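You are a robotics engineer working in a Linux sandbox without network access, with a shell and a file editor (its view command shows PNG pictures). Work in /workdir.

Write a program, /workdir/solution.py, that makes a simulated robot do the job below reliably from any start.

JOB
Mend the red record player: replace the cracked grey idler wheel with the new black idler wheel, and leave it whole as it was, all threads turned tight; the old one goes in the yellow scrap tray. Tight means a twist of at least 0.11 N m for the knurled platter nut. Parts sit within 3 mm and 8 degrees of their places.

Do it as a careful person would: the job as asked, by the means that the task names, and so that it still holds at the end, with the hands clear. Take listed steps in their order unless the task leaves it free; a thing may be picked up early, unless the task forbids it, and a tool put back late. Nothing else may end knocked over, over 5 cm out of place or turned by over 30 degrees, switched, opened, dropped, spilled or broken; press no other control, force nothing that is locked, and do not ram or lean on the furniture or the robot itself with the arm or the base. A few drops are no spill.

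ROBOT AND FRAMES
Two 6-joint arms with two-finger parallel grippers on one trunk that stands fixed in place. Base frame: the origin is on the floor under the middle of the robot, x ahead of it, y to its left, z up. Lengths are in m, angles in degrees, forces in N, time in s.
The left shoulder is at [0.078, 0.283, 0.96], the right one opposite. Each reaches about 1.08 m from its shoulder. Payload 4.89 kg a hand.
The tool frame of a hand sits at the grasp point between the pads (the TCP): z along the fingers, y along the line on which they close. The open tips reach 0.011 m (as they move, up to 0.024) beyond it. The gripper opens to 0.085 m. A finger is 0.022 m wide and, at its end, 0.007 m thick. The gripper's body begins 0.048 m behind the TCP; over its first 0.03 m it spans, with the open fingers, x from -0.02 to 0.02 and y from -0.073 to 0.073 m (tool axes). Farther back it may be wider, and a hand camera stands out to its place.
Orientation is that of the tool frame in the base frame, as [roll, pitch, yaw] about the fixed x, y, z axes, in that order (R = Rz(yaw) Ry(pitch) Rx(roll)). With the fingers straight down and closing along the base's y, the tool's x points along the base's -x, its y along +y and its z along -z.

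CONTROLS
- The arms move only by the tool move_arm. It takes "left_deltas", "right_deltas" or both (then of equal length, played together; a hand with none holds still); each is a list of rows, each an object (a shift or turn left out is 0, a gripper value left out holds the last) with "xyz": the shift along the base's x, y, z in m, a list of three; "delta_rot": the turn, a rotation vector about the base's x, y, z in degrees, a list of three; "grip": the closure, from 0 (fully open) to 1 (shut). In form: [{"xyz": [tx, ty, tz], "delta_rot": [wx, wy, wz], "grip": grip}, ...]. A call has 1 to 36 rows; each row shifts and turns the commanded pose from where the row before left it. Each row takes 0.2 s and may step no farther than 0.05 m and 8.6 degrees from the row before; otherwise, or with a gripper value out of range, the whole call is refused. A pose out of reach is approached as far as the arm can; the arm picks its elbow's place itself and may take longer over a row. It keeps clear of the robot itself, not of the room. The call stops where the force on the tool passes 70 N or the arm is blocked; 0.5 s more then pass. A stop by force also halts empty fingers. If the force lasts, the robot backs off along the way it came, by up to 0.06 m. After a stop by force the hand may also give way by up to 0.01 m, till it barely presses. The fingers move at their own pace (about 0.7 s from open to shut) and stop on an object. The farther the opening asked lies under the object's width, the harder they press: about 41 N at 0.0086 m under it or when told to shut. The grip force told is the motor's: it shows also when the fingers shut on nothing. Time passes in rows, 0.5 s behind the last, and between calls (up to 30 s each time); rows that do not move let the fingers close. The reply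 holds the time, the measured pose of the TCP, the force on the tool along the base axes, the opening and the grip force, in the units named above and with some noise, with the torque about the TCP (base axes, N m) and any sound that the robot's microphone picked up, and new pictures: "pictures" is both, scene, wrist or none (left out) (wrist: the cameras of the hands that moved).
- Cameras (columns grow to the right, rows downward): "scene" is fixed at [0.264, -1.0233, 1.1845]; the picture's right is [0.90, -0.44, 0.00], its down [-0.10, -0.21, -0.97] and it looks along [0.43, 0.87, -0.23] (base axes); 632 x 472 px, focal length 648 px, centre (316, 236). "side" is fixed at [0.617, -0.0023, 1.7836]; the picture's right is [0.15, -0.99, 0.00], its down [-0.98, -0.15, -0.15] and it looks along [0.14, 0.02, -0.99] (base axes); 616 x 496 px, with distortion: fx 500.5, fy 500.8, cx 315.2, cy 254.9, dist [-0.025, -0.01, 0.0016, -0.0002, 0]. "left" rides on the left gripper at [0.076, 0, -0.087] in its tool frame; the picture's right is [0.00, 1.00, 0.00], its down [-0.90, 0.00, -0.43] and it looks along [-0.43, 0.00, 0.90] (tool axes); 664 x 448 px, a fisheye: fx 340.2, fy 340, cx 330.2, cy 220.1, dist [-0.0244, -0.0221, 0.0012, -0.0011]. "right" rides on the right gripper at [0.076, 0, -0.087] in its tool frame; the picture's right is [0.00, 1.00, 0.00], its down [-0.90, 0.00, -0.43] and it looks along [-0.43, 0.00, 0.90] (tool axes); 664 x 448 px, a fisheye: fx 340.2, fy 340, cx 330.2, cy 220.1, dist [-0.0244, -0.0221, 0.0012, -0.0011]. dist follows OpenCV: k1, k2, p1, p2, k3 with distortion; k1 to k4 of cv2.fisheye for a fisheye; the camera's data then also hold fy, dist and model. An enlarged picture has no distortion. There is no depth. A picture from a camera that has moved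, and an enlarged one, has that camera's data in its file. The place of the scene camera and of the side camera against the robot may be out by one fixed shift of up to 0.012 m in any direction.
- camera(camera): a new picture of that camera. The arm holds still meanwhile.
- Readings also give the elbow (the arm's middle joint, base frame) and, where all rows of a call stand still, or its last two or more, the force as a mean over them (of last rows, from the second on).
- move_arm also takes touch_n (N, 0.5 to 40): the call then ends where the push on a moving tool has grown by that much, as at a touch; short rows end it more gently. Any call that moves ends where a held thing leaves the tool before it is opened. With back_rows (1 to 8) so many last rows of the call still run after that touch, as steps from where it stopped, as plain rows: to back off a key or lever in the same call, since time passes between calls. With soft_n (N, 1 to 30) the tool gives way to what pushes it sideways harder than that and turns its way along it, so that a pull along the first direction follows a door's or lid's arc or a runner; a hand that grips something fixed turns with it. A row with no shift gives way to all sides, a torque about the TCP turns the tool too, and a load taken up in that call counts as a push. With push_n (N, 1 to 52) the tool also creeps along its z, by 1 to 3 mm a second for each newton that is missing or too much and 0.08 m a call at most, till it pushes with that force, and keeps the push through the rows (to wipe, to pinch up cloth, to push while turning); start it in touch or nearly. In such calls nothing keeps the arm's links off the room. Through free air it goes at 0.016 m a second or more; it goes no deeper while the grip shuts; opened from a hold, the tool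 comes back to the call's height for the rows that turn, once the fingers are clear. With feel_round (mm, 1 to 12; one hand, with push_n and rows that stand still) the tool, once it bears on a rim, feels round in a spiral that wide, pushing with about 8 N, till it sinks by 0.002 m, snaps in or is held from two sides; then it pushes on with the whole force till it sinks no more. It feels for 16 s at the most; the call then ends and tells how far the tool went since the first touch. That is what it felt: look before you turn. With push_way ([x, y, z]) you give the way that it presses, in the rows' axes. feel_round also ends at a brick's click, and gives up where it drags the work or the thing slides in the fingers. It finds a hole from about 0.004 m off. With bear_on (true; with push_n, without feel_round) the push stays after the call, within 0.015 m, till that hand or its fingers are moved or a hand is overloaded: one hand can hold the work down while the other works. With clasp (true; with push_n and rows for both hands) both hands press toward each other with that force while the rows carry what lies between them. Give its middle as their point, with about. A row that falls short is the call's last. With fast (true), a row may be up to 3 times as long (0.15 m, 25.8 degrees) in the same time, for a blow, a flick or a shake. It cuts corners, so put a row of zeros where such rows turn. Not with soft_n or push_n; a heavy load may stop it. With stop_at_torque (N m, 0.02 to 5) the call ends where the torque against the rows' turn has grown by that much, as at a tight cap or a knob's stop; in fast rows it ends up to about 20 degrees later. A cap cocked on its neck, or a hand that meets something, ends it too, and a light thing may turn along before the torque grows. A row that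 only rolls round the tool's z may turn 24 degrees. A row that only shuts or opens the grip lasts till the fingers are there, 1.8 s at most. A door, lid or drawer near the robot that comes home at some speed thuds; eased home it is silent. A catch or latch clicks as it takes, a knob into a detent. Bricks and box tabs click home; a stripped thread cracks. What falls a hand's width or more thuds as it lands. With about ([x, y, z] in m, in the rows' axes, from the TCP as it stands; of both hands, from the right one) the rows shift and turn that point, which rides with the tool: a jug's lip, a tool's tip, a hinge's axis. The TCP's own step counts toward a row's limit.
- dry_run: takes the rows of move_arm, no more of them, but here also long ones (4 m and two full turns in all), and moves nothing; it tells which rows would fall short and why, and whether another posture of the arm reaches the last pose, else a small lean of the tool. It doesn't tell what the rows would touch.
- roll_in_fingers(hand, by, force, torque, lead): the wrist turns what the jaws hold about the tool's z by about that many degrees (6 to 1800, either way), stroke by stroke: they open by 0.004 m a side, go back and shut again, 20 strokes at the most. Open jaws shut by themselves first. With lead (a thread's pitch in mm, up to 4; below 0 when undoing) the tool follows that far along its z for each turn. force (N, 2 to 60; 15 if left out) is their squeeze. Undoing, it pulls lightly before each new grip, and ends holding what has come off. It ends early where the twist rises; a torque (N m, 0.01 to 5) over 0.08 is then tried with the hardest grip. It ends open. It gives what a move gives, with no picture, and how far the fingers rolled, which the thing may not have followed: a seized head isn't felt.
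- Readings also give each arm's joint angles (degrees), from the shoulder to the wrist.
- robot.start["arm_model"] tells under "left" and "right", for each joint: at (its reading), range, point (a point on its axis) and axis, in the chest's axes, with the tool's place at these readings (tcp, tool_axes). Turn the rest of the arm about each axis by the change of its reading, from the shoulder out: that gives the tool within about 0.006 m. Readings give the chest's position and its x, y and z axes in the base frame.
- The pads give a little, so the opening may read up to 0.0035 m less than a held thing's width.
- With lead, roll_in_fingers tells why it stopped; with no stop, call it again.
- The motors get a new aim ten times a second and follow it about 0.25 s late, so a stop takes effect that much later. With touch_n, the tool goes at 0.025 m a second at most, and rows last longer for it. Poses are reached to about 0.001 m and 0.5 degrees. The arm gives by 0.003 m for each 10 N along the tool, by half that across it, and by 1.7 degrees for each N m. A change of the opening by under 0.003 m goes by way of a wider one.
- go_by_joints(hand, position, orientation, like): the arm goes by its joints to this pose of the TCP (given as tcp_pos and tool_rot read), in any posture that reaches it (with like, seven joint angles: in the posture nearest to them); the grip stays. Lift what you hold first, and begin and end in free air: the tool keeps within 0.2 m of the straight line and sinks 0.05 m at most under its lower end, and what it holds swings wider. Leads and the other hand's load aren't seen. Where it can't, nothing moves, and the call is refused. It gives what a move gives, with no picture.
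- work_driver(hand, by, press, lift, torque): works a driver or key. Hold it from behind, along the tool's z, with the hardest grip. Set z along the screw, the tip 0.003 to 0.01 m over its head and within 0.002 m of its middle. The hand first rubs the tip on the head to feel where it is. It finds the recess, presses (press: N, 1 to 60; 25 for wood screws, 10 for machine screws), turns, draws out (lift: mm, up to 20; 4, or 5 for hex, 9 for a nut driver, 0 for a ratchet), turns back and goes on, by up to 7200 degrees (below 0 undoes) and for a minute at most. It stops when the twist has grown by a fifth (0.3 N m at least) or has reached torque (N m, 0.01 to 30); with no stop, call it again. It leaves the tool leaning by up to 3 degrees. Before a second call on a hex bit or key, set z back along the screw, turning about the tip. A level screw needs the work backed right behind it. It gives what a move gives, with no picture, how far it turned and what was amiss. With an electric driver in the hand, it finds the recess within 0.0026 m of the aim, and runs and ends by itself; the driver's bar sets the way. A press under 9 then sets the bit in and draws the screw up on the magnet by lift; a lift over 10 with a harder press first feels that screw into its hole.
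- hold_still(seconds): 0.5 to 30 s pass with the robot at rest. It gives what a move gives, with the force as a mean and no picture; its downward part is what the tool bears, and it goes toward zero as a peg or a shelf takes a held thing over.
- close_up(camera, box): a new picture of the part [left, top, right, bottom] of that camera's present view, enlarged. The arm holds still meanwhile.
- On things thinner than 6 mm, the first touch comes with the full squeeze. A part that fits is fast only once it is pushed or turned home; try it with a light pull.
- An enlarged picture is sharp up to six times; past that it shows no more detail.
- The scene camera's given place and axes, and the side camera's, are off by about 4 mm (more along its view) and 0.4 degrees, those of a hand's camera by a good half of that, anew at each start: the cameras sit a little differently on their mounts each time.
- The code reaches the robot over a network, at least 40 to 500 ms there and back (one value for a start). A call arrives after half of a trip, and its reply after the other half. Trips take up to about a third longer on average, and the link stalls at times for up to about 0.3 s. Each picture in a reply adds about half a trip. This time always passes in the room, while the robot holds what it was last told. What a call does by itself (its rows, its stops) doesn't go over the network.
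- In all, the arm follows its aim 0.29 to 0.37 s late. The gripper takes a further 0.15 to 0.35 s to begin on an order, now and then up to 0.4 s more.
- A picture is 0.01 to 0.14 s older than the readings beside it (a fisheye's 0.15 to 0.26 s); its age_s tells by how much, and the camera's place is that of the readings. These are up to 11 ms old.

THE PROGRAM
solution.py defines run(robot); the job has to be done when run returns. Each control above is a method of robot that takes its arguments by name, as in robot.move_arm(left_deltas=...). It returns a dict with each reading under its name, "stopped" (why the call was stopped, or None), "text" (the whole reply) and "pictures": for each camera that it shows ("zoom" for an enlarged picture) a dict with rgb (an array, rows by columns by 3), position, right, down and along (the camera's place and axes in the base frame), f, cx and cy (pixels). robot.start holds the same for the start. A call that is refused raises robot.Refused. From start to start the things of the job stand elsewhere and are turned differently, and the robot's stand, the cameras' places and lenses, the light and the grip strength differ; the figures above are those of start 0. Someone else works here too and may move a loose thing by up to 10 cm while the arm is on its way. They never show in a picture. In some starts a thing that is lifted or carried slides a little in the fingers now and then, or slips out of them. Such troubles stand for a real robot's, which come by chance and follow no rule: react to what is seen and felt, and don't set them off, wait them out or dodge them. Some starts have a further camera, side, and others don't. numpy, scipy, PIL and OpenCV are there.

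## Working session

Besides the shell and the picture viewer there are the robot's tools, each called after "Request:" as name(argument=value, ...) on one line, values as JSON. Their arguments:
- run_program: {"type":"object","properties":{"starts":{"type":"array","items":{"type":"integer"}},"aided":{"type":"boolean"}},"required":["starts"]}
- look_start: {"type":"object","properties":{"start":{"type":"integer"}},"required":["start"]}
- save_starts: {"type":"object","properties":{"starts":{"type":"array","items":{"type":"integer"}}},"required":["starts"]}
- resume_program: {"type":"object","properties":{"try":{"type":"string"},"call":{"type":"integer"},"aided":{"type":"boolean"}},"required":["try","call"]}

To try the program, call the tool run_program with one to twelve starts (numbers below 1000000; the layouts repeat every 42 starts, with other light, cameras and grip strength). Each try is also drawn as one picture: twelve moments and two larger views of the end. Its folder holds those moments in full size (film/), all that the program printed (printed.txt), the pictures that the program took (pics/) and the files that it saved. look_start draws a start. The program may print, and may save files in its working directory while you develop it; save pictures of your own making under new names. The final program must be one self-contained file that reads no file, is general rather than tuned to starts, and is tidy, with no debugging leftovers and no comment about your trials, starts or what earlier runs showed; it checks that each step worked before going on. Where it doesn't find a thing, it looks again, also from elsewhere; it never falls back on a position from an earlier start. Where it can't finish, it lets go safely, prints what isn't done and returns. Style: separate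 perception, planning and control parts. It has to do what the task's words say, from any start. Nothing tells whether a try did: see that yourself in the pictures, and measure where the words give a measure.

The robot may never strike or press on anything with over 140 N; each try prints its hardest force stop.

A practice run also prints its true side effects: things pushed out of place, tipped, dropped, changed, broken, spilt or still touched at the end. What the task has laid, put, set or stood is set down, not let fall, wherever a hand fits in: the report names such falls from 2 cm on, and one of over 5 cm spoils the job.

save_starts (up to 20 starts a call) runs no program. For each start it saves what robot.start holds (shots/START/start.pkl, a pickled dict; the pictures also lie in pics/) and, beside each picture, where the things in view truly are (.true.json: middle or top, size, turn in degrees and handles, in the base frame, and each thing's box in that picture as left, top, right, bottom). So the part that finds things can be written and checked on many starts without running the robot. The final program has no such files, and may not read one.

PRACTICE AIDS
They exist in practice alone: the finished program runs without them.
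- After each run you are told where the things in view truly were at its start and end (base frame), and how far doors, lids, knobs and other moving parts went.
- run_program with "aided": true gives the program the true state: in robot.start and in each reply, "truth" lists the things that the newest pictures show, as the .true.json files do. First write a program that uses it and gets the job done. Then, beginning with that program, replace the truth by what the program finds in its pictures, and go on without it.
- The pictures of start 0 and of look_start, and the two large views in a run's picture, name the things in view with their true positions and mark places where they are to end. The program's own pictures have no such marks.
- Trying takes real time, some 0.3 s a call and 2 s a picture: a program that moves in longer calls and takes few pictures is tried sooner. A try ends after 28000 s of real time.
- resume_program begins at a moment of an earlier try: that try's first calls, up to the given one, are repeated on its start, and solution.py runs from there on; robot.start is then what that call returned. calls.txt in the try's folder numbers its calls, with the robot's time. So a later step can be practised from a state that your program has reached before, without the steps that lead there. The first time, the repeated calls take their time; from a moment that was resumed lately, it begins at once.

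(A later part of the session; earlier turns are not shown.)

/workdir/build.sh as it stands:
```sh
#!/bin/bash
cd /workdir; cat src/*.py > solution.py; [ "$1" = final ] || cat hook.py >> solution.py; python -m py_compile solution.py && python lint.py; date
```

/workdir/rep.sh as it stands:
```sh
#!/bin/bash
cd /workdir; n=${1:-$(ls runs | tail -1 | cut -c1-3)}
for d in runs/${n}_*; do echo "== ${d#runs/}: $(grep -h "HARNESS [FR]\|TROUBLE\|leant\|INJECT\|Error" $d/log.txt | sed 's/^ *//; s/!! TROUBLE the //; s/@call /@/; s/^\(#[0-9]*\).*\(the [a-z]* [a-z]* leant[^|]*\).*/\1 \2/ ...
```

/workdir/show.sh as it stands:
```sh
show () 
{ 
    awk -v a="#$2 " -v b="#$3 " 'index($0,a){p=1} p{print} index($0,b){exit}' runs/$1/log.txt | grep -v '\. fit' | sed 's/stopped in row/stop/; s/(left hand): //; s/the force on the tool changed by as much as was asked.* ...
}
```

Request:
run_program(starts=[2074,2075,2076,2077,2078,2079,2080,2081,2082,2083,2084,2085], aided=true)

```text
start 2074: the program ran to its end; ended at 551 s after 224 calls; force stops 0; side effects: none; picture: runs/047_start2074/film.png
truly, at the start (base frame, m): red record player middle [0.841, 0.184, 0.78], turned -119.0 degrees; black idler wheel middle [1.006, -0.066, 0.734], turned 141.0 degrees; record platter middle [0.857, 0.212, 0.802], turned -119.0 degrees; knurled platter nut middle [0.857, 0.212, 0.828], turned -119.0 degrees; player scrap top [0.749, -0.146, 0.734], turned -94.0 degrees; yellow scrap tray middle [0.749, -0.146, 0.744], turned -94.0 degrees
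truly, at the end (base frame, m): red record player middle [0.841, 0.184, 0.78], turned -119.0 degrees; black idler wheel middle [0.8, 0.196, 0.787], turned 157.0 degrees; record platter middle [0.856, 0.212, 0.802], turned -119.0 degrees; white idler cap middle [0.8, 0.197, 0.797], turned -120.0 degrees; knurled platter nut middle [0.856, 0.212, 0.828], turned 35.0 degrees; cracked grey idler wheel middle [0.751, -0.149, 0.738], turned -130.0 degrees; player scrap top [0.749, -0.146, 0.734], turned -94.0 degrees; yellow scrap tray middle [0.749, -0.146, 0.744], turned -94.0 degrees

start 2075: the program ran to its end; ended at 524 s after 225 calls; force stops 0; side effects: none; picture: runs/047_start2075/film.png
truly, at the start (base frame, m): red record player middle [0.854, 0.136, 0.78], turned -90.0 degrees; black idler wheel middle [0.94, -0.119, 0.743], turned 89.0 degrees; record platter middle [0.854, 0.168, 0.802], turned -90.0 degrees; knurled platter nut middle [0.854, 0.168, 0.828], turned -90.0 degrees; player scrap top [0.758, -0.15, 0.734], turned -84.0 degrees; yellow scrap tray middle [0.758, -0.15, 0.744], turned -84.0 degrees
truly, at the end (base frame, m): red record player middle [0.854, 0.136, 0.78], turned -90.0 degrees; black idler wheel middle [0.813, 0.127, 0.787], turned 99.0 degrees; record platter middle [0.854, 0.167, 0.802], turned -90.0 degrees; knurled platter nut middle [0.854, 0.168, 0.828], turned 51.0 degrees; cracked grey idler wheel middle [0.761, -0.154, 0.738], turned -130.0 degrees; player scrap top [0.758, -0.15, 0.734], turned -84.0 degrees; yellow scrap tray middle [0.758, -0.15, 0.744], turned -84.0 degrees

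start 2076: the program ran to its end; ended at 503 s after 209 calls; force stops 0; side effects: none; picture: runs/047_start2076/film.png
truly, at the start (base frame, m): red record player middle [0.869, 0.094, 0.78], turned -96.0 degrees; black idler wheel middle [1.04, -0.162, 0.734], turned 163.0 degrees; record platter middle [0.872, 0.126, 0.802], turned -96.0 degrees; knurled platter nut middle [0.872, 0.126, 0.828], turned -96.0 degrees; player scrap top [0.772, -0.241, 0.734], turned -102.0 degrees; yellow scrap tray middle [0.772, -0.241, 0.744], turned -102.0 degrees
truly, at the end (base frame, m): red record player middle [0.869, 0.094, 0.78], turned -96.0 degrees; black idler wheel middle [0.827, 0.089, 0.787], turned 171.0 degrees; record platter middle [0.872, 0.126, 0.802], turned -96.0 degrees; knurled platter nut middle [0.872, 0.126, 0.828], turned 35.0 degrees; cracked grey idler wheel middle [0.776, -0.249, 0.738], turned -132.0 degrees; player scrap top [0.772, -0.241, 0.734], turned -102.0 degrees; yellow scrap tray middle [0.772, -0.241, 0.744], turned -102.0 degrees

start 2077: the program ran to its end; ended at 501 s after 210 calls; force stops 0; side effects: none; picture: runs/047_start2077/film.png
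truly, at the start (base frame, m): red record player middle [0.845, 0.143, 0.78], turned -90.0 degrees; black idler wheel middle [0.894, -0.159, 0.743], turned -118.0 degrees; record platter middle [0.845, 0.175, 0.802], turned -90.0 degrees; knurled platter nut middle [0.845, 0.175, 0.828], turned -90.0 degrees; player scrap top [0.779, -0.222, 0.734], turned -81.0 degrees; yellow scrap tray middle [0.779, -0.222, 0.744], turned -81.0 degrees
truly, at the end (base frame, m): red record player middle [0.846, 0.143, 0.78], turned -90.0 degrees; black idler wheel middle [0.804, 0.133, 0.787], turned -115.0 degrees; record platter middle [0.845, 0.175, 0.802], turned -90.0 degrees; knurled platter nut middle [0.846, 0.175, 0.828], turned 49.0 degrees; cracked grey idler wheel middle [0.786, -0.227, 0.738], turned -131.0 degrees; player scrap top [0.779, -0.222, 0.734], turned -81.0 degrees; yellow scrap tray middle [0.779, -0.222, 0.744], turned -81.0 degrees

start 2078: the program ran to its end; ended at 554 s after 222 calls; force stops 0; side effects: none; picture: runs/047_start2078/film.png
truly, at the start (base frame, m): red record player middle [0.923, 0.154, 0.78], turned -88.0 degrees; black idler wheel middle [0.932, -0.186, 0.743], turned 159.0 degrees; record platter middle [0.922, 0.186, 0.802], turned -88.0 degrees; knurled platter nut middle [0.922, 0.186, 0.828], turned -88.0 degrees; player scrap top [0.788, -0.081, 0.734], turned -95.0 degrees; yellow scrap tray middle [0.788, -0.081, 0.744], turned -95.0 degrees
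truly, at the end (base frame, m): red record player middle [0.923, 0.154, 0.78], turned -88.0 degrees; black idler wheel middle [0.881, 0.144, 0.787], turned 170.0 degrees; record platter middle [0.922, 0.187, 0.802], turned -88.0 degrees; white idler cap middle [0.882, 0.144, 0.797], turned -87.0 degrees; knurled platter nut middle [0.922, 0.186, 0.828], turned 54.0 degrees; cracked grey idler wheel middle [0.79, -0.083, 0.738], turned -125.0 degrees; player scrap top [0.788, -0.081, 0.734], turned -95.0 degrees

start 2079: the program ran to its end; ended at 477 s after 222 calls; force stops 0; side effects: none; picture: runs/047_start2079/film.png
truly, at the start (base frame, m): red record player middle [0.792, 0.322, 0.78], turned -110.0 degrees; black idler wheel middle [0.858, -0.052, 0.743], turned -132.0 degrees; record platter middle [0.803, 0.352, 0.802], turned -110.0 degrees; knurled platter nut middle [0.803, 0.352, 0.828], turned -110.0 degrees; player scrap top [0.714, 0.022, 0.734], turned -75.0 degrees; yellow scrap tray middle [0.714, 0.022, 0.744], turned -75.0 degrees
truly, at the end (base frame, m): red record player middle [0.792, 0.322, 0.78], turned -110.0 degrees; black idler wheel middle [0.75, 0.327, 0.787], turned -128.0 degrees; record platter middle [0.803, 0.353, 0.802], turned -110.0 degrees; white idler cap middle [0.75, 0.327, 0.797], turned -127.0 degrees; knurled platter nut middle [0.803, 0.352, 0.828], turned 34.0 degrees; cracked grey idler wheel middle [0.715, 0.021, 0.738], turned -122.0 degrees; player scrap top [0.714, 0.022, 0.734], turned -75.0 degrees

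start 2080: the program ran to its end; ended at 517 s after 215 calls; force stops 0; side effects: none; picture: runs/047_start2080/film.png
truly, at the start (base frame, m): red record player middle [0.822, 0.179, 0.78], turned -157.0 degrees; black idler wheel middle [0.89, -0.156, 0.743], turned -173.0 degrees; record platter middle [0.852, 0.191, 0.802], turned -157.0 degrees; knurled platter nut middle [0.852, 0.191, 0.828], turned -157.0 degrees; player scrap top [0.741, -0.181, 0.734], turned -98.0 degrees; yellow scrap tray middle [0.741, -0.181, 0.744], turned -98.0 degrees; new spares board middle [0.9, -0.118, 0.734], turned -88.0 degrees
truly, at the end (base frame, m): red record player middle [0.822, 0.179, 0.78], turned -157.0 degrees; black idler wheel middle [0.797, 0.214, 0.787], turned -162.0 degrees; record platter middle [0.852, 0.192, 0.802], turned -157.0 degrees; white idler cap middle [0.797, 0.214, 0.797], turned -159.0 degrees; knurled platter nut middle [0.852, 0.191, 0.828], turned -12.0 degrees; cracked grey idler wheel middle [0.743, -0.183, 0.738], turned -131.0 degrees; player scrap top [0.741, -0.181, 0.734], turned -98.0 degrees; yellow scrap tray middle [0.741, -0.181, 0.744], turned -98.0 degrees

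start 2081: the program ran to its end; ended at 480 s after 220 calls; force stops 0; side effects: none; picture: runs/047_start2081/film.png
truly, at the start (base frame, m): red record player middle [0.88, 0.127, 0.78], turned -101.0 degrees; black idler wheel middle [0.992, -0.092, 0.734], turned 179.0 degrees; record platter middle [0.886, 0.158, 0.802], turned -101.0 degrees; knurled platter nut middle [0.886, 0.158, 0.828], turned -101.0 degrees; player scrap top [0.779, -0.18, 0.734], turned -67.0 degrees; yellow scrap tray middle [0.779, -0.18, 0.744], turned -67.0 degrees
truly, at the end (base frame, m): red record player middle [0.88, 0.127, 0.78], turned -101.0 degrees; black idler wheel middle [0.837, 0.126, 0.787], turned -168.0 degrees; record platter middle [0.886, 0.158, 0.802], turned -101.0 degrees; white idler cap middle [0.837, 0.126, 0.797], turned -99.0 degrees; knurled platter nut middle [0.886, 0.158, 0.828], turned 35.0 degrees; cracked grey idler wheel middle [0.786, -0.184, 0.738], turned -130.0 degrees; player scrap top [0.779, -0.18, 0.734], turned -67.0 degrees; yellow scrap tray middle [0.779, -0.18, 0.744], turned -67.0 degrees

start 2082: the program ran to its end; ended at 501 s after 212 calls; force stops 0; side effects: none; picture: runs/047_start2082/film.png
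truly, at the start (base frame, m): red record player middle [0.801, 0.146, 0.78], turned -110.0 degrees; black idler wheel middle [0.968, -0.152, 0.734], turned -177.0 degrees; record platter middle [0.812, 0.176, 0.802], turned -110.0 degrees; knurled platter nut middle [0.812, 0.176, 0.828], turned -110.0 degrees; player scrap top [0.698, -0.151, 0.734], turned -79.0 degrees; yellow scrap tray middle [0.698, -0.151, 0.744], turned -79.0 degrees
truly, at the end (base frame, m): red record player middle [0.801, 0.146, 0.78], turned -110.0 degrees; black idler wheel middle [0.759, 0.151, 0.787], turned -171.0 degrees; record platter middle [0.812, 0.176, 0.802], turned -110.0 degrees; white idler cap middle [0.759, 0.151, 0.797], turned -110.0 degrees; knurled platter nut middle [0.812, 0.176, 0.828], turned 34.0 degrees; cracked grey idler wheel middle [0.7, -0.151, 0.738], turned -132.0 degrees; player scrap top [0.698, -0.151, 0.734], turned -79.0 degrees; yellow scrap tray middle [0.698, -0.151, 0.744], turned -79.0 degrees

start 2083: the program ran to its end; ended at 495 s after 216 calls; force stops 0; side effects: none; picture: runs/047_start2083/film.png
truly, at the start (base frame, m): red record player middle [0.909, 0.255, 0.78], turned -63.0 degrees; black idler wheel middle [0.923, -0.083, 0.743], turned -80.0 degrees; record platter middle [0.894, 0.283, 0.802], turned -63.0 degrees; knurled platter nut middle [0.894, 0.283, 0.828], turned -63.0 degrees; player scrap top [0.763, -0.073, 0.734], turned -74.0 degrees; yellow scrap tray middle [0.763, -0.073, 0.744], turned -74.0 degrees; new spares board middle [0.933, -0.06, 0.734], turned -62.0 degrees
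truly, at the end (base frame, m): red record player middle [0.909, 0.255, 0.78], turned -63.0 degrees; black idler wheel middle [0.876, 0.228, 0.787], turned -77.0 degrees; record platter middle [0.894, 0.284, 0.802], turned -63.0 degrees; white idler cap middle [0.876, 0.228, 0.797], turned -34.0 degrees; knurled platter nut middle [0.894, 0.283, 0.828], turned -1.0 degrees; cracked grey idler wheel middle [0.766, -0.074, 0.738], turned -125.0 degrees; player scrap top [0.763, -0.073, 0.734], turned -74.0 degrees

start 2084: the program ran to its end; ended at 567 s after 229 calls; force stops 0; side effects: none; picture: runs/047_start2084/film.png
truly, at the start (base frame, m): red record player middle [0.834, 0.17, 0.78], turned -137.0 degrees; black idler wheel middle [0.98, -0.067, 0.734], turned 87.0 degrees; record platter middle [0.857, 0.192, 0.802], turned -137.0 degrees; knurled platter nut middle [0.857, 0.192, 0.828], turned -137.0 degrees; player scrap top [0.733, -0.122, 0.734], turned -84.0 degrees; yellow scrap tray middle [0.733, -0.122, 0.744], turned -84.0 degrees; new spares board middle [0.876, -0.137, 0.734], turned -98.0 degrees
truly, at the end (base frame, m): red record player middle [0.834, 0.17, 0.78], turned -137.0 degrees; black idler wheel middle [0.798, 0.193, 0.787], turned 94.0 degrees; record platter middle [0.857, 0.192, 0.802], turned -137.0 degrees; white idler cap middle [0.798, 0.193, 0.797], turned -138.0 degrees; knurled platter nut middle [0.857, 0.192, 0.828], turned -73.0 degrees; cracked grey idler wheel middle [0.733, -0.124, 0.738], turned -129.0 degrees; player scrap top [0.733, -0.122, 0.734], turned -84.0 degrees; yellow scrap tray middle [0.733, -0.122, 0.744], turned -84.0 degrees

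start 2085: the program ran to its end; ended at 455 s after 210 calls; force stops 0; side effects: none; picture: runs/047_start2085/film.png
truly, at the start (base frame, m): red record player middle [0.913, 0.291, 0.78], turned -79.0 degrees; black idler wheel middle [1.021, -0.122, 0.743], turned 71.0 degrees; record platter middle [0.906, 0.322, 0.802], turned -79.0 degrees; knurled platter nut middle [0.906, 0.322, 0.828], turned -79.0 degrees; player scrap top [0.79, -0.038, 0.734], turned -98.0 degrees
truly, at the end (base frame, m): red record player middle [0.912, 0.291, 0.78], turned -79.0 degrees; black idler wheel middle [0.874, 0.274, 0.787], turned 88.0 degrees; record platter middle [0.906, 0.323, 0.802], turned -79.0 degrees; white idler cap middle [0.874, 0.274, 0.797], turned -79.0 degrees; knurled platter nut middle [0.906, 0.322, 0.828], turned 71.0 degrees; cracked grey idler wheel middle [0.793, -0.041, 0.738], turned -122.0 degrees; player scrap top [0.79, -0.038, 0.734], turned -98.0 degrees
```

```bash
cd /workdir && ./rep.sh 047; cat runs/047_start2074/printed.txt | head
```

```text
== 047_start2074: black idler wheel is not where it was @26;
== 047_start2075: 
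== 047_start2076: 
== 047_start2077: 
== 047_start2078: platter is not where it was @148;
== 047_start2079: idler cap is not where it was @131;
== 047_start2080: 
== 047_start2081: black idler wheel is not where it was @118;
== 047_start2082: 
== 047_start2083: 
== 047_start2084: platter is not where it was @150;
== 047_start2085: 
```

```bash
cd /workdir && cat inj.sh && ./inj.sh 47 0.3 1 1 1 1 1 && tail -60 solution.py
```

```text
#!/bin/bash
# inj.sh seed p nut platter cap old new
cd /workdir; ./build.sh; echo "SEED=$1; P_DROP=$2; LIMIT={'platter nut':$3,'platter':$4,'idler cap':$5,'grey idler wheel':$6,'black idler wheel':$7}" >> solution.py; cat inject.py >> solution.py; python -m py_compile solution.py
unused: [] long lines: [] lines 1670
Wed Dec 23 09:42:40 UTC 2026
        r = f(picture, trim, part, expected, *a)
        _looks.append(dict(fn=name, call=_calls[0], part=part.name, trim=trim, expected=(expected.top, expected.axis), args=a, result=r and (r.top, r.axis), truth=_truth[0],
                           pic={**picture, 'rgb': cv2.imencode('.jpg', picture['rgb'], [1, 97])[1]}))
        import pickle; pickle.dump(_looks, open('looks.pkl', 'wb'))
        return r
    return g
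for _n in ('follow_part', 'recognise_part', 'find_held_part'):
    globals()[_n] = _keep(globals()[_n], _n)
for _n in ('follow_part', 'recognise_part', 'find_held_part', 'calibrate_camera', 'find_tray', 'find_player_yaw', 'find_player_again', 'spot_candidates'):
    globals()[_n] = _wrap(globals()[_n], _n, 9, False)
_fit = fit_pose
def fit_pose(*a, **k):
    r = _fit(*a, **k); _p('. fit', _s(r[0]), 'support %.2f' % r[1]); return r
class _Robot:
    def __init__(s, robot): s._r = robot; s.start = robot.start; s.Refused = robot.Refused
    def __getattr__(s, name):
        def g(**k):
            r = getattr(s._r, name)(**k); _calls[0] += 1
            if name == 'move_arm':
                h = 'left' if 'left_deltas' in k else 'right'
                fr = Frame(np.array(r[h + '_tcp_pos']), Rotation.from_euler('xyz', r[h + '_tool_rot'], degrees=True))
                extra = [l for l in r['text'].split('\n') if not l.startswith(('left_', 'right_', 'chest', 't:', 'left joints', 'right joints', 'stopped'))]
                _p('#%d t%.0f' % (_calls[0], r['t']), h[0], len(k[h + '_deltas']), {a: b for a, b in k.items() if 'deltas' not in a} or '', _s(fr),
                   'f', r[h + '_contact_force'], 'tz', r[h + '_wrist_torque'][2], 'gap %.1f' % (r[h + '_finger_gap'] * 1000), (r['stopped'] or '')[:90], ' | '.join(extra)[:200])
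            else:
                _p('#%d' % _calls[0], name, k); _truth[0] = r.get('truth')
                for t in r.get('truth') or []:
                    if name == 'close_up' and any(n in t['name'] for n in ('nut', 'platter', 'wheel', 'cap')) and abs(View(r['pictures']['zoom']).project(np.array(t['centre'])) - 330).max() < 330:
                        _p('   T', t['name'], t.get('centre'), t.get('foot_top_z'))
            return r
        return g
_run = run
def run(robot):
    try:
        _run(_Robot(robot))
    except Exception:
        _p(_tb.format_exc()); raise
    import resource; _p('cpu', round(_time.process_time()), 'MB', resource.getrusage(resource.RUSAGE_SELF).ru_maxrss // 1024)
SEED=47; P_DROP=0.3; LIMIT={'platter nut':1,'platter':1,'idler cap':1,'grey idler wheel':1,'black idler wheel':1}


# ---- practice only: let parts go in mid-carry ----
_rng = [None]; _seen = {}
_send0 = Arm.send
def _send(self, rows, **o):
    if _rng[0] is None: _rng[0] = np.random.default_rng(int(abs(self.robot.start['left_contact_force'][0] * 1e3 + self.robot.start['pictures']['left']['rgb'].sum())) + SEED)
    r = _rng[0]
    if self.part and not o and len(rows) >= 7 and sum(np.linalg.norm(x.get('xyz', 0)) for x in rows) > 0.06 and _seen.get(self.part.name, 0) < LIMIT.get(self.part.name, 0) and r.random() < P_DROP:
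        _seen[self.part.name] = _seen.get(self.part.name, 0) + 1
        k = int(r.integers(1, len(rows) - 4)); rows = [dict(x) for x in rows[:k + 3]]
        rows[k].update(grip_row(self.part.width + 0.012))
        part = self.part; self.part = None; _send0(self, rows); self.part = part
        _p('INJECT', part.name, _s(self.held_pose))
        if 1:
            t = self.robot.camera(camera='scene').get('truth') or []
            for x in t:
                if x['name'].endswith({'platter': 'record platter', 'platter nut': 'nut', 'idler cap': 'cap'}.get(part.name, part.name)): _p('   LANDED', x['name'], x.get('centre'), x.get('foot_top_z'))
        return _send0(self, [grip_row(0.0)])
    return _send0(self, rows, **o)
Arm.send = _send
```

Request:
run_program(starts=[2086,2087,2088,2089,2100,2101,2102,2103,2104,2105,2106,2107], aided=true)

```text
start 2086: the program ran to its end; ended at 583 s after 242 calls; force stops 0; side effects: none; picture: runs/048_start2086/film.png
truly, at the start (base frame, m): red record player middle [0.759, 0.15, 0.78], turned -89.0 degrees; black idler wheel middle [0.915, -0.048, 0.734], turned -11.0 degrees; record platter middle [0.758, 0.182, 0.802], turned -89.0 degrees; knurled platter nut middle [0.758, 0.182, 0.828], turned -89.0 degrees; player scrap top [0.707, -0.168, 0.734], turned -97.0 degrees; yellow scrap tray middle [0.707, -0.168, 0.744], turned -97.0 degrees
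truly, at the end (base frame, m): red record player middle [0.759, 0.15, 0.78], turned -89.0 degrees; black idler wheel middle [0.717, 0.141, 0.787], turned -8.0 degrees; record platter middle [0.758, 0.182, 0.802], turned -90.0 degrees; white idler cap middle [0.717, 0.141, 0.797], turned -90.0 degrees; knurled platter nut middle [0.758, 0.182, 0.828], turned 55.0 degrees; cracked grey idler wheel middle [0.71, -0.171, 0.738], turned -131.0 degrees; player scrap top [0.707, -0.168, 0.734], turned -97.0 degrees; yellow scrap tray middle [0.707, -0.168, 0.744], turned -97.0 degrees

start 2087: the program ran to its end; ended at 523 s after 243 calls; force stops 0; side effects: none; picture: runs/048_start2087/film.png
truly, at the start (base frame, m): red record player middle [0.79, 0.119, 0.78], turned -86.0 degrees; black idler wheel middle [0.872, -0.09, 0.743], turned 112.0 degrees; record platter middle [0.788, 0.151, 0.802], turned -86.0 degrees; knurled platter nut middle [0.788, 0.151, 0.828], turned -86.0 degrees; player scrap top [0.723, -0.127, 0.734], turned -91.0 degrees; yellow scrap tray middle [0.723, -0.127, 0.744], turned -91.0 degrees
truly, at the end (base frame, m): red record player middle [0.79, 0.119, 0.78], turned -86.0 degrees; black idler wheel middle [0.749, 0.106, 0.787], turned 104.0 degrees; record platter middle [0.788, 0.151, 0.802], turned -87.0 degrees; knurled platter nut middle [0.788, 0.151, 0.828], turned 71.0 degrees; cracked grey idler wheel middle [0.724, -0.131, 0.738], turned -179.0 degrees; player scrap top [0.724, -0.13, 0.734], turned -91.0 degrees; yellow scrap tray middle [0.724, -0.13, 0.744], turned -91.0 degrees

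start 2088: the program ran to its end; ended at 587 s after 267 calls; force stops 0; side effects: none; picture: runs/048_start2088/film.png
truly, at the start (base frame, m): red record player middle [0.848, 0.189, 0.78], turned -109.0 degrees; black idler wheel middle [0.909, -0.153, 0.743], turned -51.0 degrees; record platter middle [0.859, 0.22, 0.802], turned -109.0 degrees; knurled platter nut middle [0.859, 0.22, 0.828], turned -109.0 degrees; player scrap top [0.741, -0.117, 0.734], turned -77.0 degrees; yellow scrap tray middle [0.741, -0.117, 0.744], turned -77.0 degrees
truly, at the end (base frame, m): red record player middle [0.848, 0.189, 0.78], turned -109.0 degrees; black idler wheel middle [0.806, 0.194, 0.787], turned -40.0 degrees; record platter middle [0.858, 0.22, 0.802], turned -109.0 degrees; knurled platter nut middle [0.859, 0.22, 0.828], turned 59.0 degrees; cracked grey idler wheel middle [0.743, -0.119, 0.738], turned -147.0 degrees; player scrap top [0.741, -0.118, 0.734], turned -77.0 degrees

start 2089: the program ran to its end; ended at 549 s after 240 calls; force stops 0; side effects: none; picture: runs/048_start2089/film.png
truly, at the start (base frame, m): red record player middle [0.831, 0.109, 0.78], turned -92.0 degrees; black idler wheel middle [0.871, -0.207, 0.743], turned 165.0 degrees; record platter middle [0.832, 0.141, 0.802], turned -92.0 degrees; knurled platter nut middle [0.832, 0.141, 0.828], turned -92.0 degrees; player scrap top [0.733, -0.22, 0.734], turned -112.0 degrees; yellow scrap tray middle [0.733, -0.22, 0.744], turned -112.0 degrees; new spares board middle [0.887, -0.189, 0.734], turned -82.0 degrees
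truly, at the end (base frame, m): red record player middle [0.83, 0.109, 0.78], turned -92.0 degrees; black idler wheel middle [0.774, -0.119, 0.734], turned 171.0 degrees; record platter middle [0.895, 0.348, 0.748], turned -92.0 degrees; white idler cap middle [0.765, 0.052, 0.783], turned 11.0 degrees; knurled platter nut middle [0.76, 0.299, 0.736], turned -111.0 degrees; cracked grey idler wheel middle [0.788, 0.101, 0.787], turned -92.0 degrees; player scrap top [0.733, -0.22, 0.734], turned -112.0 degrees; yellow scrap tray middle [0.733, -0.22, 0.744], turned -112.0 degrees
Stopped: the idler cap lies where no hand can take it. Not done: take off the idler cap; lay the grey idler wheel in the scrap tray; put on the black idler wheel; press on the idler cap; put on the platter; start the platter nut on its thread; turn the platter nut tight.

start 2100: the program ran to its end; ended at 2178 s after 1054 calls; force stops 0; side effects: none; picture: runs/048_start2100/film.png
truly, at the start (base frame, m): red record player middle [0.819, 0.198, 0.78], turned -48.0 degrees; black idler wheel middle [0.94, -0.222, 0.734], turned -83.0 degrees; record platter middle [0.798, 0.222, 0.802], turned -48.0 degrees; knurled platter nut middle [0.798, 0.222, 0.828], turned -48.0 degrees; player scrap top [0.696, -0.094, 0.734], turned -92.0 degrees; yellow scrap tray middle [0.696, -0.094, 0.744], turned -92.0 degrees; new spares board middle [0.841, -0.071, 0.734], turned -88.0 degrees
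truly, at the end (base frame, m): red record player middle [0.819, 0.198, 0.78], turned -48.0 degrees; black idler wheel middle [0.795, 0.163, 0.787], turned -121.0 degrees; record platter middle [0.797, 0.221, 0.802], turned -47.0 degrees; knurled platter nut middle [0.827, 0.242, 0.819], turned 117.0 degrees; cracked grey idler wheel middle [0.697, -0.098, 0.738], turned 148.0 degrees; player scrap top [0.696, -0.095, 0.734], turned -92.0 degrees
Stopped: the platter nut is not in sight. Not done: start the platter nut on its thread; turn the platter nut tight.

start 2101: the program ran to its end; ended at 569 s after 257 calls; force stops 0; side effects: none; picture: runs/048_start2101/film.png
truly, at the start (base frame, m): red record player middle [0.843, 0.26, 0.78], turned -122.0 degrees; black idler wheel middle [1.005, -0.012, 0.743], turned 112.0 degrees; record platter middle [0.86, 0.287, 0.802], turned -122.0 degrees; knurled platter nut middle [0.86, 0.287, 0.828], turned -122.0 degrees; player scrap top [0.768, -0.034, 0.734], turned -86.0 degrees; yellow scrap tray middle [0.768, -0.034, 0.744], turned -86.0 degrees
truly, at the end (base frame, m): red record player middle [0.843, 0.26, 0.78], turned -122.0 degrees; black idler wheel middle [0.803, 0.274, 0.787], turned 112.0 degrees; record platter middle [0.86, 0.287, 0.802], turned -119.0 degrees; white idler cap middle [0.803, 0.273, 0.797], turned -127.0 degrees; knurled platter nut middle [0.86, 0.287, 0.828], turned 26.0 degrees; cracked grey idler wheel middle [0.769, -0.036, 0.738], turned -123.0 degrees; player scrap top [0.768, -0.034, 0.734], turned -86.0 degrees

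start 2102: the program ran to its end; ended at 559 s after 234 calls; force stops 0; side effects: none; picture: runs/048_start2102/film.png
truly, at the start (base frame, m): red record player middle [0.877, 0.137, 0.78], turned -46.0 degrees; black idler wheel middle [0.967, -0.117, 0.734], turned -116.0 degrees; record platter middle [0.855, 0.16, 0.802], turned -46.0 degrees; knurled platter nut middle [0.855, 0.16, 0.828], turned -46.0 degrees; player scrap top [0.767, -0.233, 0.734], turned -113.0 degrees; yellow scrap tray middle [0.767, -0.233, 0.744], turned -113.0 degrees
truly, at the end (base frame, m): red record player middle [0.877, 0.137, 0.78], turned -46.0 degrees; black idler wheel middle [0.854, 0.102, 0.787], turned -142.0 degrees; record platter middle [0.855, 0.161, 0.802], turned -46.0 degrees; white idler cap middle [0.854, 0.102, 0.797], turned -47.0 degrees; knurled platter nut middle [0.855, 0.16, 0.828], turned 106.0 degrees; cracked grey idler wheel middle [0.772, -0.238, 0.738], turned -133.0 degrees; player scrap top [0.767, -0.233, 0.734], turned -113.0 degrees; yellow scrap tray middle [0.767, -0.233, 0.744], turned -113.0 degrees

start 2103: the program ran to its end; ended at 1946 s after 1027 calls; force stops 0; side effects: none; picture: runs/048_start2103/film.png
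truly, at the start (base frame, m): red record player middle [0.761, 0.161, 0.78], turned -91.0 degrees; black idler wheel middle [0.931, -0.001, 0.734], turned -121.0 degrees; record platter middle [0.761, 0.193, 0.802], turned -91.0 degrees; knurled platter nut middle [0.761, 0.193, 0.828], turned -91.0 degrees; player scrap top [0.731, -0.072, 0.734], turned -106.0 degrees; yellow scrap tray middle [0.731, -0.072, 0.744], turned -106.0 degrees; new spares board middle [0.894, -0.146, 0.734], turned -86.0 degrees
truly, at the end (base frame, m): red record player middle [0.761, 0.161, 0.78], turned -91.0 degrees; black idler wheel middle [0.726, -0.191, 0.734], turned -131.0 degrees; record platter middle [0.737, 0.408, 0.748], turned -90.0 degrees; white idler cap middle [0.749, 0.587, 0.735], turned 33.0 degrees; knurled platter nut middle [0.931, 0.228, 0.736], turned -109.0 degrees; cracked grey idler wheel middle [0.701, -0.069, 0.756], turned -18.0 degrees; player scrap top [0.732, -0.068, 0.734], turned -104.0 degrees
Stopped: the fingers did not shut on the grey idler wheel. Not done: lay the grey idler wheel in the scrap tray; put on the black idler wheel; press on the idler cap; put on the platter; start the platter nut on its thread; turn the platter nut tight.

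start 2104: the program ran to its end; ended at 692 s after 324 calls; force stops 0; side effects: none; picture: runs/048_start2104/film.png
truly, at the start (base frame, m): red record player middle [0.891, 0.138, 0.78], turned -78.0 degrees; black idler wheel middle [0.9, -0.249, 0.743], turned 135.0 degrees; record platter middle [0.885, 0.169, 0.802], turned -78.0 degrees; knurled platter nut middle [0.885, 0.169, 0.828], turned -78.0 degrees; player scrap top [0.756, -0.15, 0.734], turned -104.0 degrees; yellow scrap tray middle [0.756, -0.15, 0.744], turned -104.0 degrees
truly, at the end (base frame, m): red record player middle [0.892, 0.138, 0.78], turned -78.0 degrees; black idler wheel middle [0.853, 0.12, 0.787], turned 151.0 degrees; record platter middle [0.885, 0.169, 0.802], turned -79.0 degrees; white idler cap middle [0.853, 0.12, 0.797], turned -74.0 degrees; knurled platter nut middle [0.885, 0.169, 0.828], turned -74.0 degrees; cracked grey idler wheel middle [0.758, -0.15, 0.738], turned -179.0 degrees; player scrap top [0.756, -0.149, 0.734], turned -104.0 degrees; yellow scrap tray middle [0.756, -0.149, 0.744], turned -104.0 degrees

start 2105: the program ran to its end; ended at 868 s after 360 calls; force stops 0; side effects: none; picture: runs/048_start2105/film.png
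truly, at the start (base frame, m): red record player middle [0.818, 0.167, 0.78], turned -80.0 degrees; black idler wheel middle [0.956, -0.163, 0.742], turned -101.0 degrees; record platter middle [0.812, 0.199, 0.802], turned -80.0 degrees; knurled platter nut middle [0.812, 0.199, 0.828], turned -80.0 degrees; player scrap top [0.732, -0.154, 0.734], turned -111.0 degrees; yellow scrap tray middle [0.732, -0.154, 0.744], turned -111.0 degrees
truly, at the end (base frame, m): red record player middle [0.818, 0.167, 0.78], turned -80.0 degrees; black idler wheel middle [0.779, 0.151, 0.787], turned -153.0 degrees; record platter middle [0.812, 0.198, 0.802], turned -79.0 degrees; white idler cap middle [0.779, 0.151, 0.797], turned -61.0 degrees; knurled platter nut middle [0.812, 0.199, 0.828], turned 72.0 degrees; cracked grey idler wheel middle [0.734, -0.155, 0.738], turned -130.0 degrees; player scrap top [0.732, -0.154, 0.734], turned -111.0 degrees; yellow scrap tray middle [0.732, -0.154, 0.744], turned -111.0 degrees

start 2106: the program ran to its end; ended at 550 s after 255 calls; force stops 0; side effects: none; picture: runs/048_start2106/film.png
truly, at the start (base frame, m): red record player middle [0.825, 0.13, 0.78], turned -51.0 degrees; black idler wheel middle [0.837, -0.239, 0.742], turned 81.0 degrees; record platter middle [0.805, 0.155, 0.802], turned -51.0 degrees; knurled platter nut middle [0.805, 0.155, 0.828], turned -51.0 degrees; player scrap top [0.693, -0.197, 0.734], turned -108.0 degrees; yellow scrap tray middle [0.693, -0.197, 0.744], turned -108.0 degrees
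truly, at the end (base frame, m): red record player middle [0.825, 0.13, 0.78], turned -51.0 degrees; black idler wheel middle [0.798, 0.097, 0.787], turned 93.0 degrees; record platter middle [0.805, 0.155, 0.802], turned -51.0 degrees; white idler cap middle [0.799, 0.097, 0.797], turned -51.0 degrees; knurled platter nut middle [0.805, 0.155, 0.828], turned 96.0 degrees; cracked grey idler wheel middle [0.696, -0.202, 0.738], turned 142.0 degrees; player scrap top [0.694, -0.198, 0.734], turned -108.0 degrees; yellow scrap tray middle [0.694, -0.198, 0.744], turned -108.0 degrees

start 2107: the program ran to its end; ended at 721 s after 333 calls; force stops 0; side effects: none; picture: runs/048_start2107/film.png
truly, at the start (base frame, m): red record player middle [0.851, 0.226, 0.78], turned -110.0 degrees; black idler wheel middle [0.901, -0.147, 0.743], turned 121.0 degrees; record platter middle [0.862, 0.256, 0.802], turned -110.0 degrees; knurled platter nut middle [0.862, 0.256, 0.828], turned -110.0 degrees; player scrap top [0.749, -0.105, 0.734], turned -108.0 degrees; yellow scrap tray middle [0.749, -0.105, 0.744], turned -108.0 degrees
truly, at the end (base frame, m): red record player middle [0.851, 0.226, 0.78], turned -110.0 degrees; black idler wheel middle [0.808, 0.231, 0.787], turned -144.0 degrees; record platter middle [0.862, 0.256, 0.802], turned -109.0 degrees; white idler cap middle [0.808, 0.231, 0.797], turned -170.0 degrees; knurled platter nut middle [0.861, 0.256, 0.828], turned -128.0 degrees; cracked grey idler wheel middle [0.752, -0.108, 0.738], turned -144.0 degrees; player scrap top [0.749, -0.105, 0.734], turned -108.0 degrees
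```

```bash
cd /workdir && ./rep.sh 048 | cut -c1-900; for s in 2089 2100 2103; do echo == $s; grep -E "INJECT|LANDED" runs/048_start$s/log.txt; done; grep -c INJECT runs/048_*/log.txt
```

```text
== 048_start2086: [black idler wheel];black idler wheel slipped out of the fingers @124;
== 048_start2087: [idler cap];idler cap slipped out of the fingers @100;[grey idler wheel];grey idler wheel slipped out of the fingers @127;
== 048_start2088: [platter nut];platter nut slipped out of the fingers @80;[idler cap];idler cap slipped out of the fingers @115;[grey idler wheel];grey idler wheel slipped out of the fingers @144;
== 048_start2089: [platter];platter slipped out of the fingers @90;idler cap slipped out of the fingers @113;fingers have no room round the idler cap @146;idler cap lies where no hand can take it @149;idler cap is not where it was @180;idler cap lies where no hand can take it @188;idler cap lies where no hand can take it @196;idler cap lies where no hand can take it @204;idler cap lies where no hand can take it @212;fingers have no room round the idler cap @220;idler cap lies where no hand can take it @223;idler cap lies where no hand can take it @230;idler cap lies where no hand can take it @238;
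== 048_start2100: black idler wheel is not where it was @26;[platter];platter slipped out of the fingers @100;[grey idler wheel];grey idler wheel slipped out of the fingers @137;[black idler wheel];black idler wheel slipped out of the fingers @170;idler cap is no longer held squarely @198;[platter nut];platter nut slipped out of the fingers @242;platter nut is not in sight @317;platter nut is not in sight @390;platter nut is not in sight @463;platter nut is not in sight @536;platter nut is not in sight @613;platter nut is not in sight @686;platter nut is not in sight @759;platter nut is not in sight @832;platter nut is not in sight @905;platter nut is not in sight @979;platter nut is not in sight @1052;
== 048_start2101: [idler cap];idler cap slipped out of the fingers @99;[black idler wheel];black idler wheel slipped out of the fingers @138;[platter];platter slipped out of the fingers @182;
== 048_start2102: black idler wheel is not where it was @26;[platter nut];platter nut slipped out of the fingers @90;
== 048_start2103: [platter];platter slipped out of the fingers @90;[idler cap];idler cap slipped out of the fingers @115;idler cap slipped out of the fingers @135;[grey idler wheel];grey idler wheel slipped out of the fingers @243;grey idler wheel slipped out of the fingers @258;grey idler wheel is not where it was @333;fingers did not shut on the grey idler wheel @412;grey idler wheel is not where it was @488;fingers did not shut on the grey idler wheel @570;grey idler wheel is not where it was @646;grey idler wheel is not in sight @719;grey idler wheel is not where it was @793;grey idler wheel is not where it was @868;grey idler wheel is not where it was @943;fingers did not shut on the grey idler wheel @1025;
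== 048_start2104: [platter nut];platter nut slipped out of the fingers @80;platter nut lay upside down @110;platter nut is not where it was @115;[grey idler wheel];grey idler wheel slipped out of the fingers @161;[idler cap];idler cap slipped out of the fingers @205;idler cap lies where no hand can take it @212;[platter];platter slipped out of the fingers @244;
== 048_start2105: black idler wheel is not where it was @26;[black idler wheel];black idler wheel slipped out of the fingers @134;[idler cap];idler cap slipped out of the fingers @170;[platter];platter slipped out of the fingers @280;
== 048_start2106: [grey idler wheel];grey idler wheel slipped out of the fingers @112;[black idler wheel];black idler wheel slipped out of the fingers @143;
== 048_start2107: [platter nut];platter nut slipped out of the fingers @80;platter nut lay upside down @109;[platter];platter slipped out of the fingers @130;idler cap is not where it was @147;grey idler wheel is not where it was @164;grey idler wheel is not where it was @172;grey idler wheel is not where it was @180;[grey idler wheel];grey idler wheel slipped out of the fingers @196;[black idler wheel];black idler wheel slipped out of the fingers @227;
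== 2089
   INJECT platter P[894.6 349.8 854.2] t0.2
      LANDED record platter [0.896, 0.349, 0.748] [0.73, 0.767]
== 2100
   INJECT platter P[809.5 244.  876.3] t0.2
      LANDED record platter [0.797, 0.222, 0.802] [0.784, 0.821]
  INJECT grey idler wheel P[ 700.2 -100.8  781.4] t0.0
     LANDED cracked grey idler wheel [0.71, -0.105, 0.738] [0.734, 0.743]
  INJECT black idler wheel P[769.   47.3 848.3] t0.3
     LANDED black idler wheel [0.743, 0.029, 0.742] [0.728, 0.757]
  INJECT platter nut P[798.1 219.5 853.2] t0.2
     LANDED knurled platter nut [0.827, 0.242, 0.819] [0.802, 0.837]
== 2103
   INJECT platter P[737.1 406.6 852.9] t0.2
      LANDED record platter [0.741, 0.402, 0.748] [0.73, 0.767]
   INJECT idler cap P[754.1 199.6 850.5] t0.3
      LANDED white idler cap [0.762, 0.231, 0.783] [0.778, 0.788]
  INJECT grey idler wheel P[733.3 -74.9 781.6] t0.1
     LANDED cracked grey idler wheel [0.745, -0.08, 0.738] [0.734, 0.743]
runs/048_start2086/log.txt:1
runs/048_start2087/log.txt:2
runs/048_start2088/log.txt:3
runs/048_start2089/log.txt:1
runs/048_start2100/log.txt:4
runs/048_start2101/log.txt:3
runs/048_start2102/log.txt:1
runs/048_start2103/log.txt:3
runs/048_start2104/log.txt:4
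runs/048_start2105/log.txt:3
runs/048_start2106/log.txt:2
runs/048_start2107/log.txt:4
```

```bash
cd /workdir && . ./show.sh; show 048_start2089 104 150 230 | head -120
```

```text
   #104 t223 l 12 {'touch_n': 6.7} F[894.1 347.4 778.3] y-3 t0 f [-1.7, 0.2, -1.1] tz 0.09 gap 37.7 stop 12 F  
   #105 t225 l 1  F[894.  347.4 778.4] y-3 t0 f [-0.2, 0.0, 0.2] tz 0.0 gap 51.8  
   #106 t226 l 2  F[895.1 347.2 813.2] y-3 t0 f [-0.7, -0.2, 0.1] tz 0.0 gap 51.8  
> take_off idler cap
 > take idler cap
  > bring_within_reach idler cap
  > pick left idler cap .
   > approach left idler cap .
    #107 t230 l 15  F[786.  100.2 853.3] y-3 t0 f [0.3, -0.2, 0.0] tz -0.01 gap 29.6  
    > look_closely left idler cap P[786.2 100.1 801.8] t0.0
     #108 close_up {'camera': 'left', 'box': [284, 194, 378, 289]}
        T white idler cap [0.788, 0.101, 0.797] [0.792, 0.802]
        T cracked grey idler wheel [0.788, 0.101, 0.787] [0.782, 0.791]
     = follow_part P[786.8 100.  802.1] t0.0
    = look_closely P[787.  100.  801.8] t0.0
    #109 t232 l 4  F[785.3  99.6 828.9] y-3 t0 f [-0.1, 0.9, 0.4] tz -0.03 gap 29.6  
    #110 t233 l 5 {'touch_n': 4.0} F[786.7  99.9 818. ] y-3 t0 f [0.0, 0.0, 0.2] tz 0.0 gap 29.6  
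   = approach P[787.  100.  801.8] t0.0
   #111 t235 l 2  F[787.9 101.  818.1] y-3 t1 f [-0.4, 3.9, 0.5] tz 0.01 gap 16.0  
   > note_post idler cap P[787.  100.  801.8] t0.0
   #112 t236 l 4 {'touch_n': 25.0} F[787.1  99.7 833.3] y-3 t0 f [-0.2, -0.9, -0.7] tz 0.02 gap 16.0  heard: pop
  = pick P[787.  100.  801.8] t0.0
 > park left
  > set_down left F[726.8 -72.  756.1] y-2 t0
   #113 t239 l 17  F[742.9 -28.2 867.3] y-3 t0 f [0.0, 0.6, -0.3] tz -0.01 gap 0.0 stop 10 the held thing left the tool
   !! TROUBLE the idler cap slipped out of the fingers @call 113
> recover
 > free_hands
  #114 t240 l 1  F[742.3 -28.3 868. ] y-3 t0 f [-0.5, -0.7, -0.1] tz -0.01 gap 13.8  
  #115 t242 l 2  F[741.2 -28.7 887.6] y-3 t0 f [0.0, 0.5, 0.0] tz 0.03 gap 13.8  
 > follow_player
  > look_at left [830.4 139.8 729.8] 0.3
   #116 t244 l 10  F[845.5 133.9 936.9] y-20 t0 f [0.4, 0.0, 0.4] tz 0.0 gap 85.1  
   #117 camera {'camera': 'left'}
  = look_at .
  = find_player_again L[830.4 140.4 834.8] y-92.1
  > note_player L[830.4 140.4 834.8] y-92.1
> take_off idler cap
 > take idler cap
  > bring_within_reach idler cap
   > search idler cap
    > look_at right [742.1 -28.3 729.8] 0.3
     #118 t252 l 13  F[581.  480.4 979. ] y-0 t0 f [-0.1, 0.3, 0.4] tz 0.0 gap 85.1  
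     #119 t256 r 15  F[756.8 -20.  937.4] y30 t0 f [-0.3, -0.1, 0.0] tz 0.0 gap 85.0  
     #120 camera {'camera': 'right'}
    = look_at .
    > identify right . idler cap [0.7443, 0.7908] []
     = spot_candidates [P[778.5  73.5 744.3] t0.0, P[736.5  -1.5 744.3] t0.0, P[817.5  26.5 744.3] t0.0]
     #121 close_up {'camera': 'right', 'box': [374, 196, 434, 256]}
        T white idler cap [0.765, 0.052, 0.783] [0.778, 0.788]
     = recognise_part None
     #122 close_up {'camera': 'right', 'box': [330, 118, 390, 178]}
     = recognise_part None
     #123 close_up {'camera': 'right', 'box': [310, 206, 370, 266]}
     = recognise_part None
    #124 close_up {'camera': 'right', 'box': [297, 104, 362, 169]}
    > look_at right [720.    0.  729.8] 0.3
     #125 t262 r 4  F[734.9   8.9 936.8] y32 t0 f [0.0, 0.1, -0.8] tz 0.01 gap 85.0  
     #126 camera {'camera': 'right'}
    = look_at .
    > identify right . idler cap [0.7443, 0.7908] [[., P[742.1 -28.3 737.8] t0.0], [., P[778.5  73.5 744.3] t0.0], [., P[736.5  -1.5 744.3] t0.0]]
     = spot_candidates [P[783.2  68.8 744.3] t0.0, P[740.2  -6.2 744.3] t0.0, P[853.2 -67.2 744.3] t0.0]
     #127 close_up {'camera': 'right', 'box': [326, 203, 386, 263]}
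        T white idler cap [0.765, 0.052, 0.783] [0.778, 0.788]
     = recognise_part None
     #128 close_up {'camera': 'right', 'box': [281, 123, 341, 183]}
     = recognise_part None
     #129 close_up {'camera': 'right', 'box': [167, 191, 227, 251]}
     = recognise_part None
    #130 close_up {'camera': 'right', 'box': [256, 108, 320, 173]}
    > look_at right [ 720.  -200.   729.8] 0.3
     #131 t271 r 10  F[ 735.4 -194.9  936. ] y19 t0 f [-0.6, -0.5, 0.8] tz 0.03 gap 85.0  
     #132 camera {'camera': 'right'}
    = look_at .
    > identify right . idler cap [0.7443, 0.7908] [[., P[742.1 -28.3 737.8] t0.0], [., P[742.1 -28.3 737.8] t0.0], [., P[778.5  73.5 744.3] t0.0]]
     = spot_candidates [P[740.1  25.9 744.3] t0.0, P[801.3  32.9 790.8] t0.0]
     #133 close_up {'camera': 'right', 'box': [495, 205, 555, 265]}
     = recognise_part None
     #134 close_up {'camera': 'right', 'box': [489, 278, 549, 338]}
        T white idler cap [0.765, 0.052, 0.783] [0.778, 0.788]
     = recognise_part None
    #135 close_up {'camera': 'right', 'box': [455, 189, 515, 249]}
    > look_at right [950.    0.  729.8] 0.3
     #136 t278 r 11  F[915.8 -15.5 934.1] y25 t15 f [0.0, 0.0, -0.9] tz 0.01 gap 85.0  
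     #137 camera {'camera': 'right'}
    = look_at .
    > identify right . idler cap [0.7443, 0.7908] [[., P[742.1 -28.3 737.8] t0.0], [., P[742.1 -28.3 737.8] t0.0], [., P[742.1 -28.3 737.8] t0.0]]
     = spot_candidates [P[828.5 241.1 744.3] t0.0, P[ 994.5 -152.9  744.3] t0.0, P[941.5 267.1 744.3] t0.0]
     #138 close_up {'camera': 'right', 'box': [554, 124, 614, 184]}
     = recognise_part None
     #139 close_up {'camera': 'right', 'box': [122, 97, 182, 157]}
     = recognise_part None
     #140 close_up {'camera': 'right', 'box': [505, 204, 565, 264]}
     = recognise_part None
    > look_at left [720.  200.  729.8] 0.3
     #141 t286 r 15  F[ 579.5 -461.1  979.8] y-0 t0 f [0.1, 0.3, 0.1] tz 0.0 gap 85.0  
     #142 t289 l 12  F[738.2 193.  937.6] y-18 t1 f [-0.4, -0.4, -0.1] tz -0.01 gap 85.1  
     #143 camera {'camera': 'left'}
    = look_at .
    > identify left . idler cap [0.7443, 0.7908] [[., P[742.1 -28.3 737.8] t0.0], [., P[742.1 -28.3 737.8] t0.0], [., P[742.1 -28.3 737.8] t0.0]]
     = spot_candidates [P[761.6  52.5 790.8] t0.0, P[740.6 -39.  744.3] t0.0]
     #144 close_up {'camera': 'left', 'box': [153, 225, 213, 285]}
        T white idler cap [0.765, 0.052, 0.783] [0.778, 0.788]
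     = recognise_part P[763.8  51.1 787.6] t0.5
    = identify P[763.8  51.1 787.6] t0.5
   > pick left idler cap .
    > approach left idler cap .
     #145 t298 l 21  F[779.7  87.5 832. ] y-112 t38 f [0.5, 0.0, -0.7] tz 0.01 gap 29.9  
     > look_closely left idler cap P[764.6  49.9 785.8] t0.0
      #146 close_up {'camera': 'left', 'box': [287, 194, 376, 282]}
         T white idler cap [0.765, 0.052, 0.783] [0.778, 0.788]
      = follow_part P[764.5  52.2 789.6] t0.0
     = look_closely P[761.   43.6 785.8] t0.0
     !! TROUBLE the fingers have no room round the idler cap @call 146
> recover
 > free_hands
  #147 t301 l 2  F[780.1  87.4 852.7] y-112 t38 f [-0.8, -0.3, -0.4] tz 0.0 gap 29.9  
 > follow_player
  > look_at left [830.4 139.8 729.8] 0.3
   #148 t306 l 20  F[845.8 134.3 937.5] y-20 t0 f [0.0, -0.7, 0.0] tz -0.01 gap 84.7  
```

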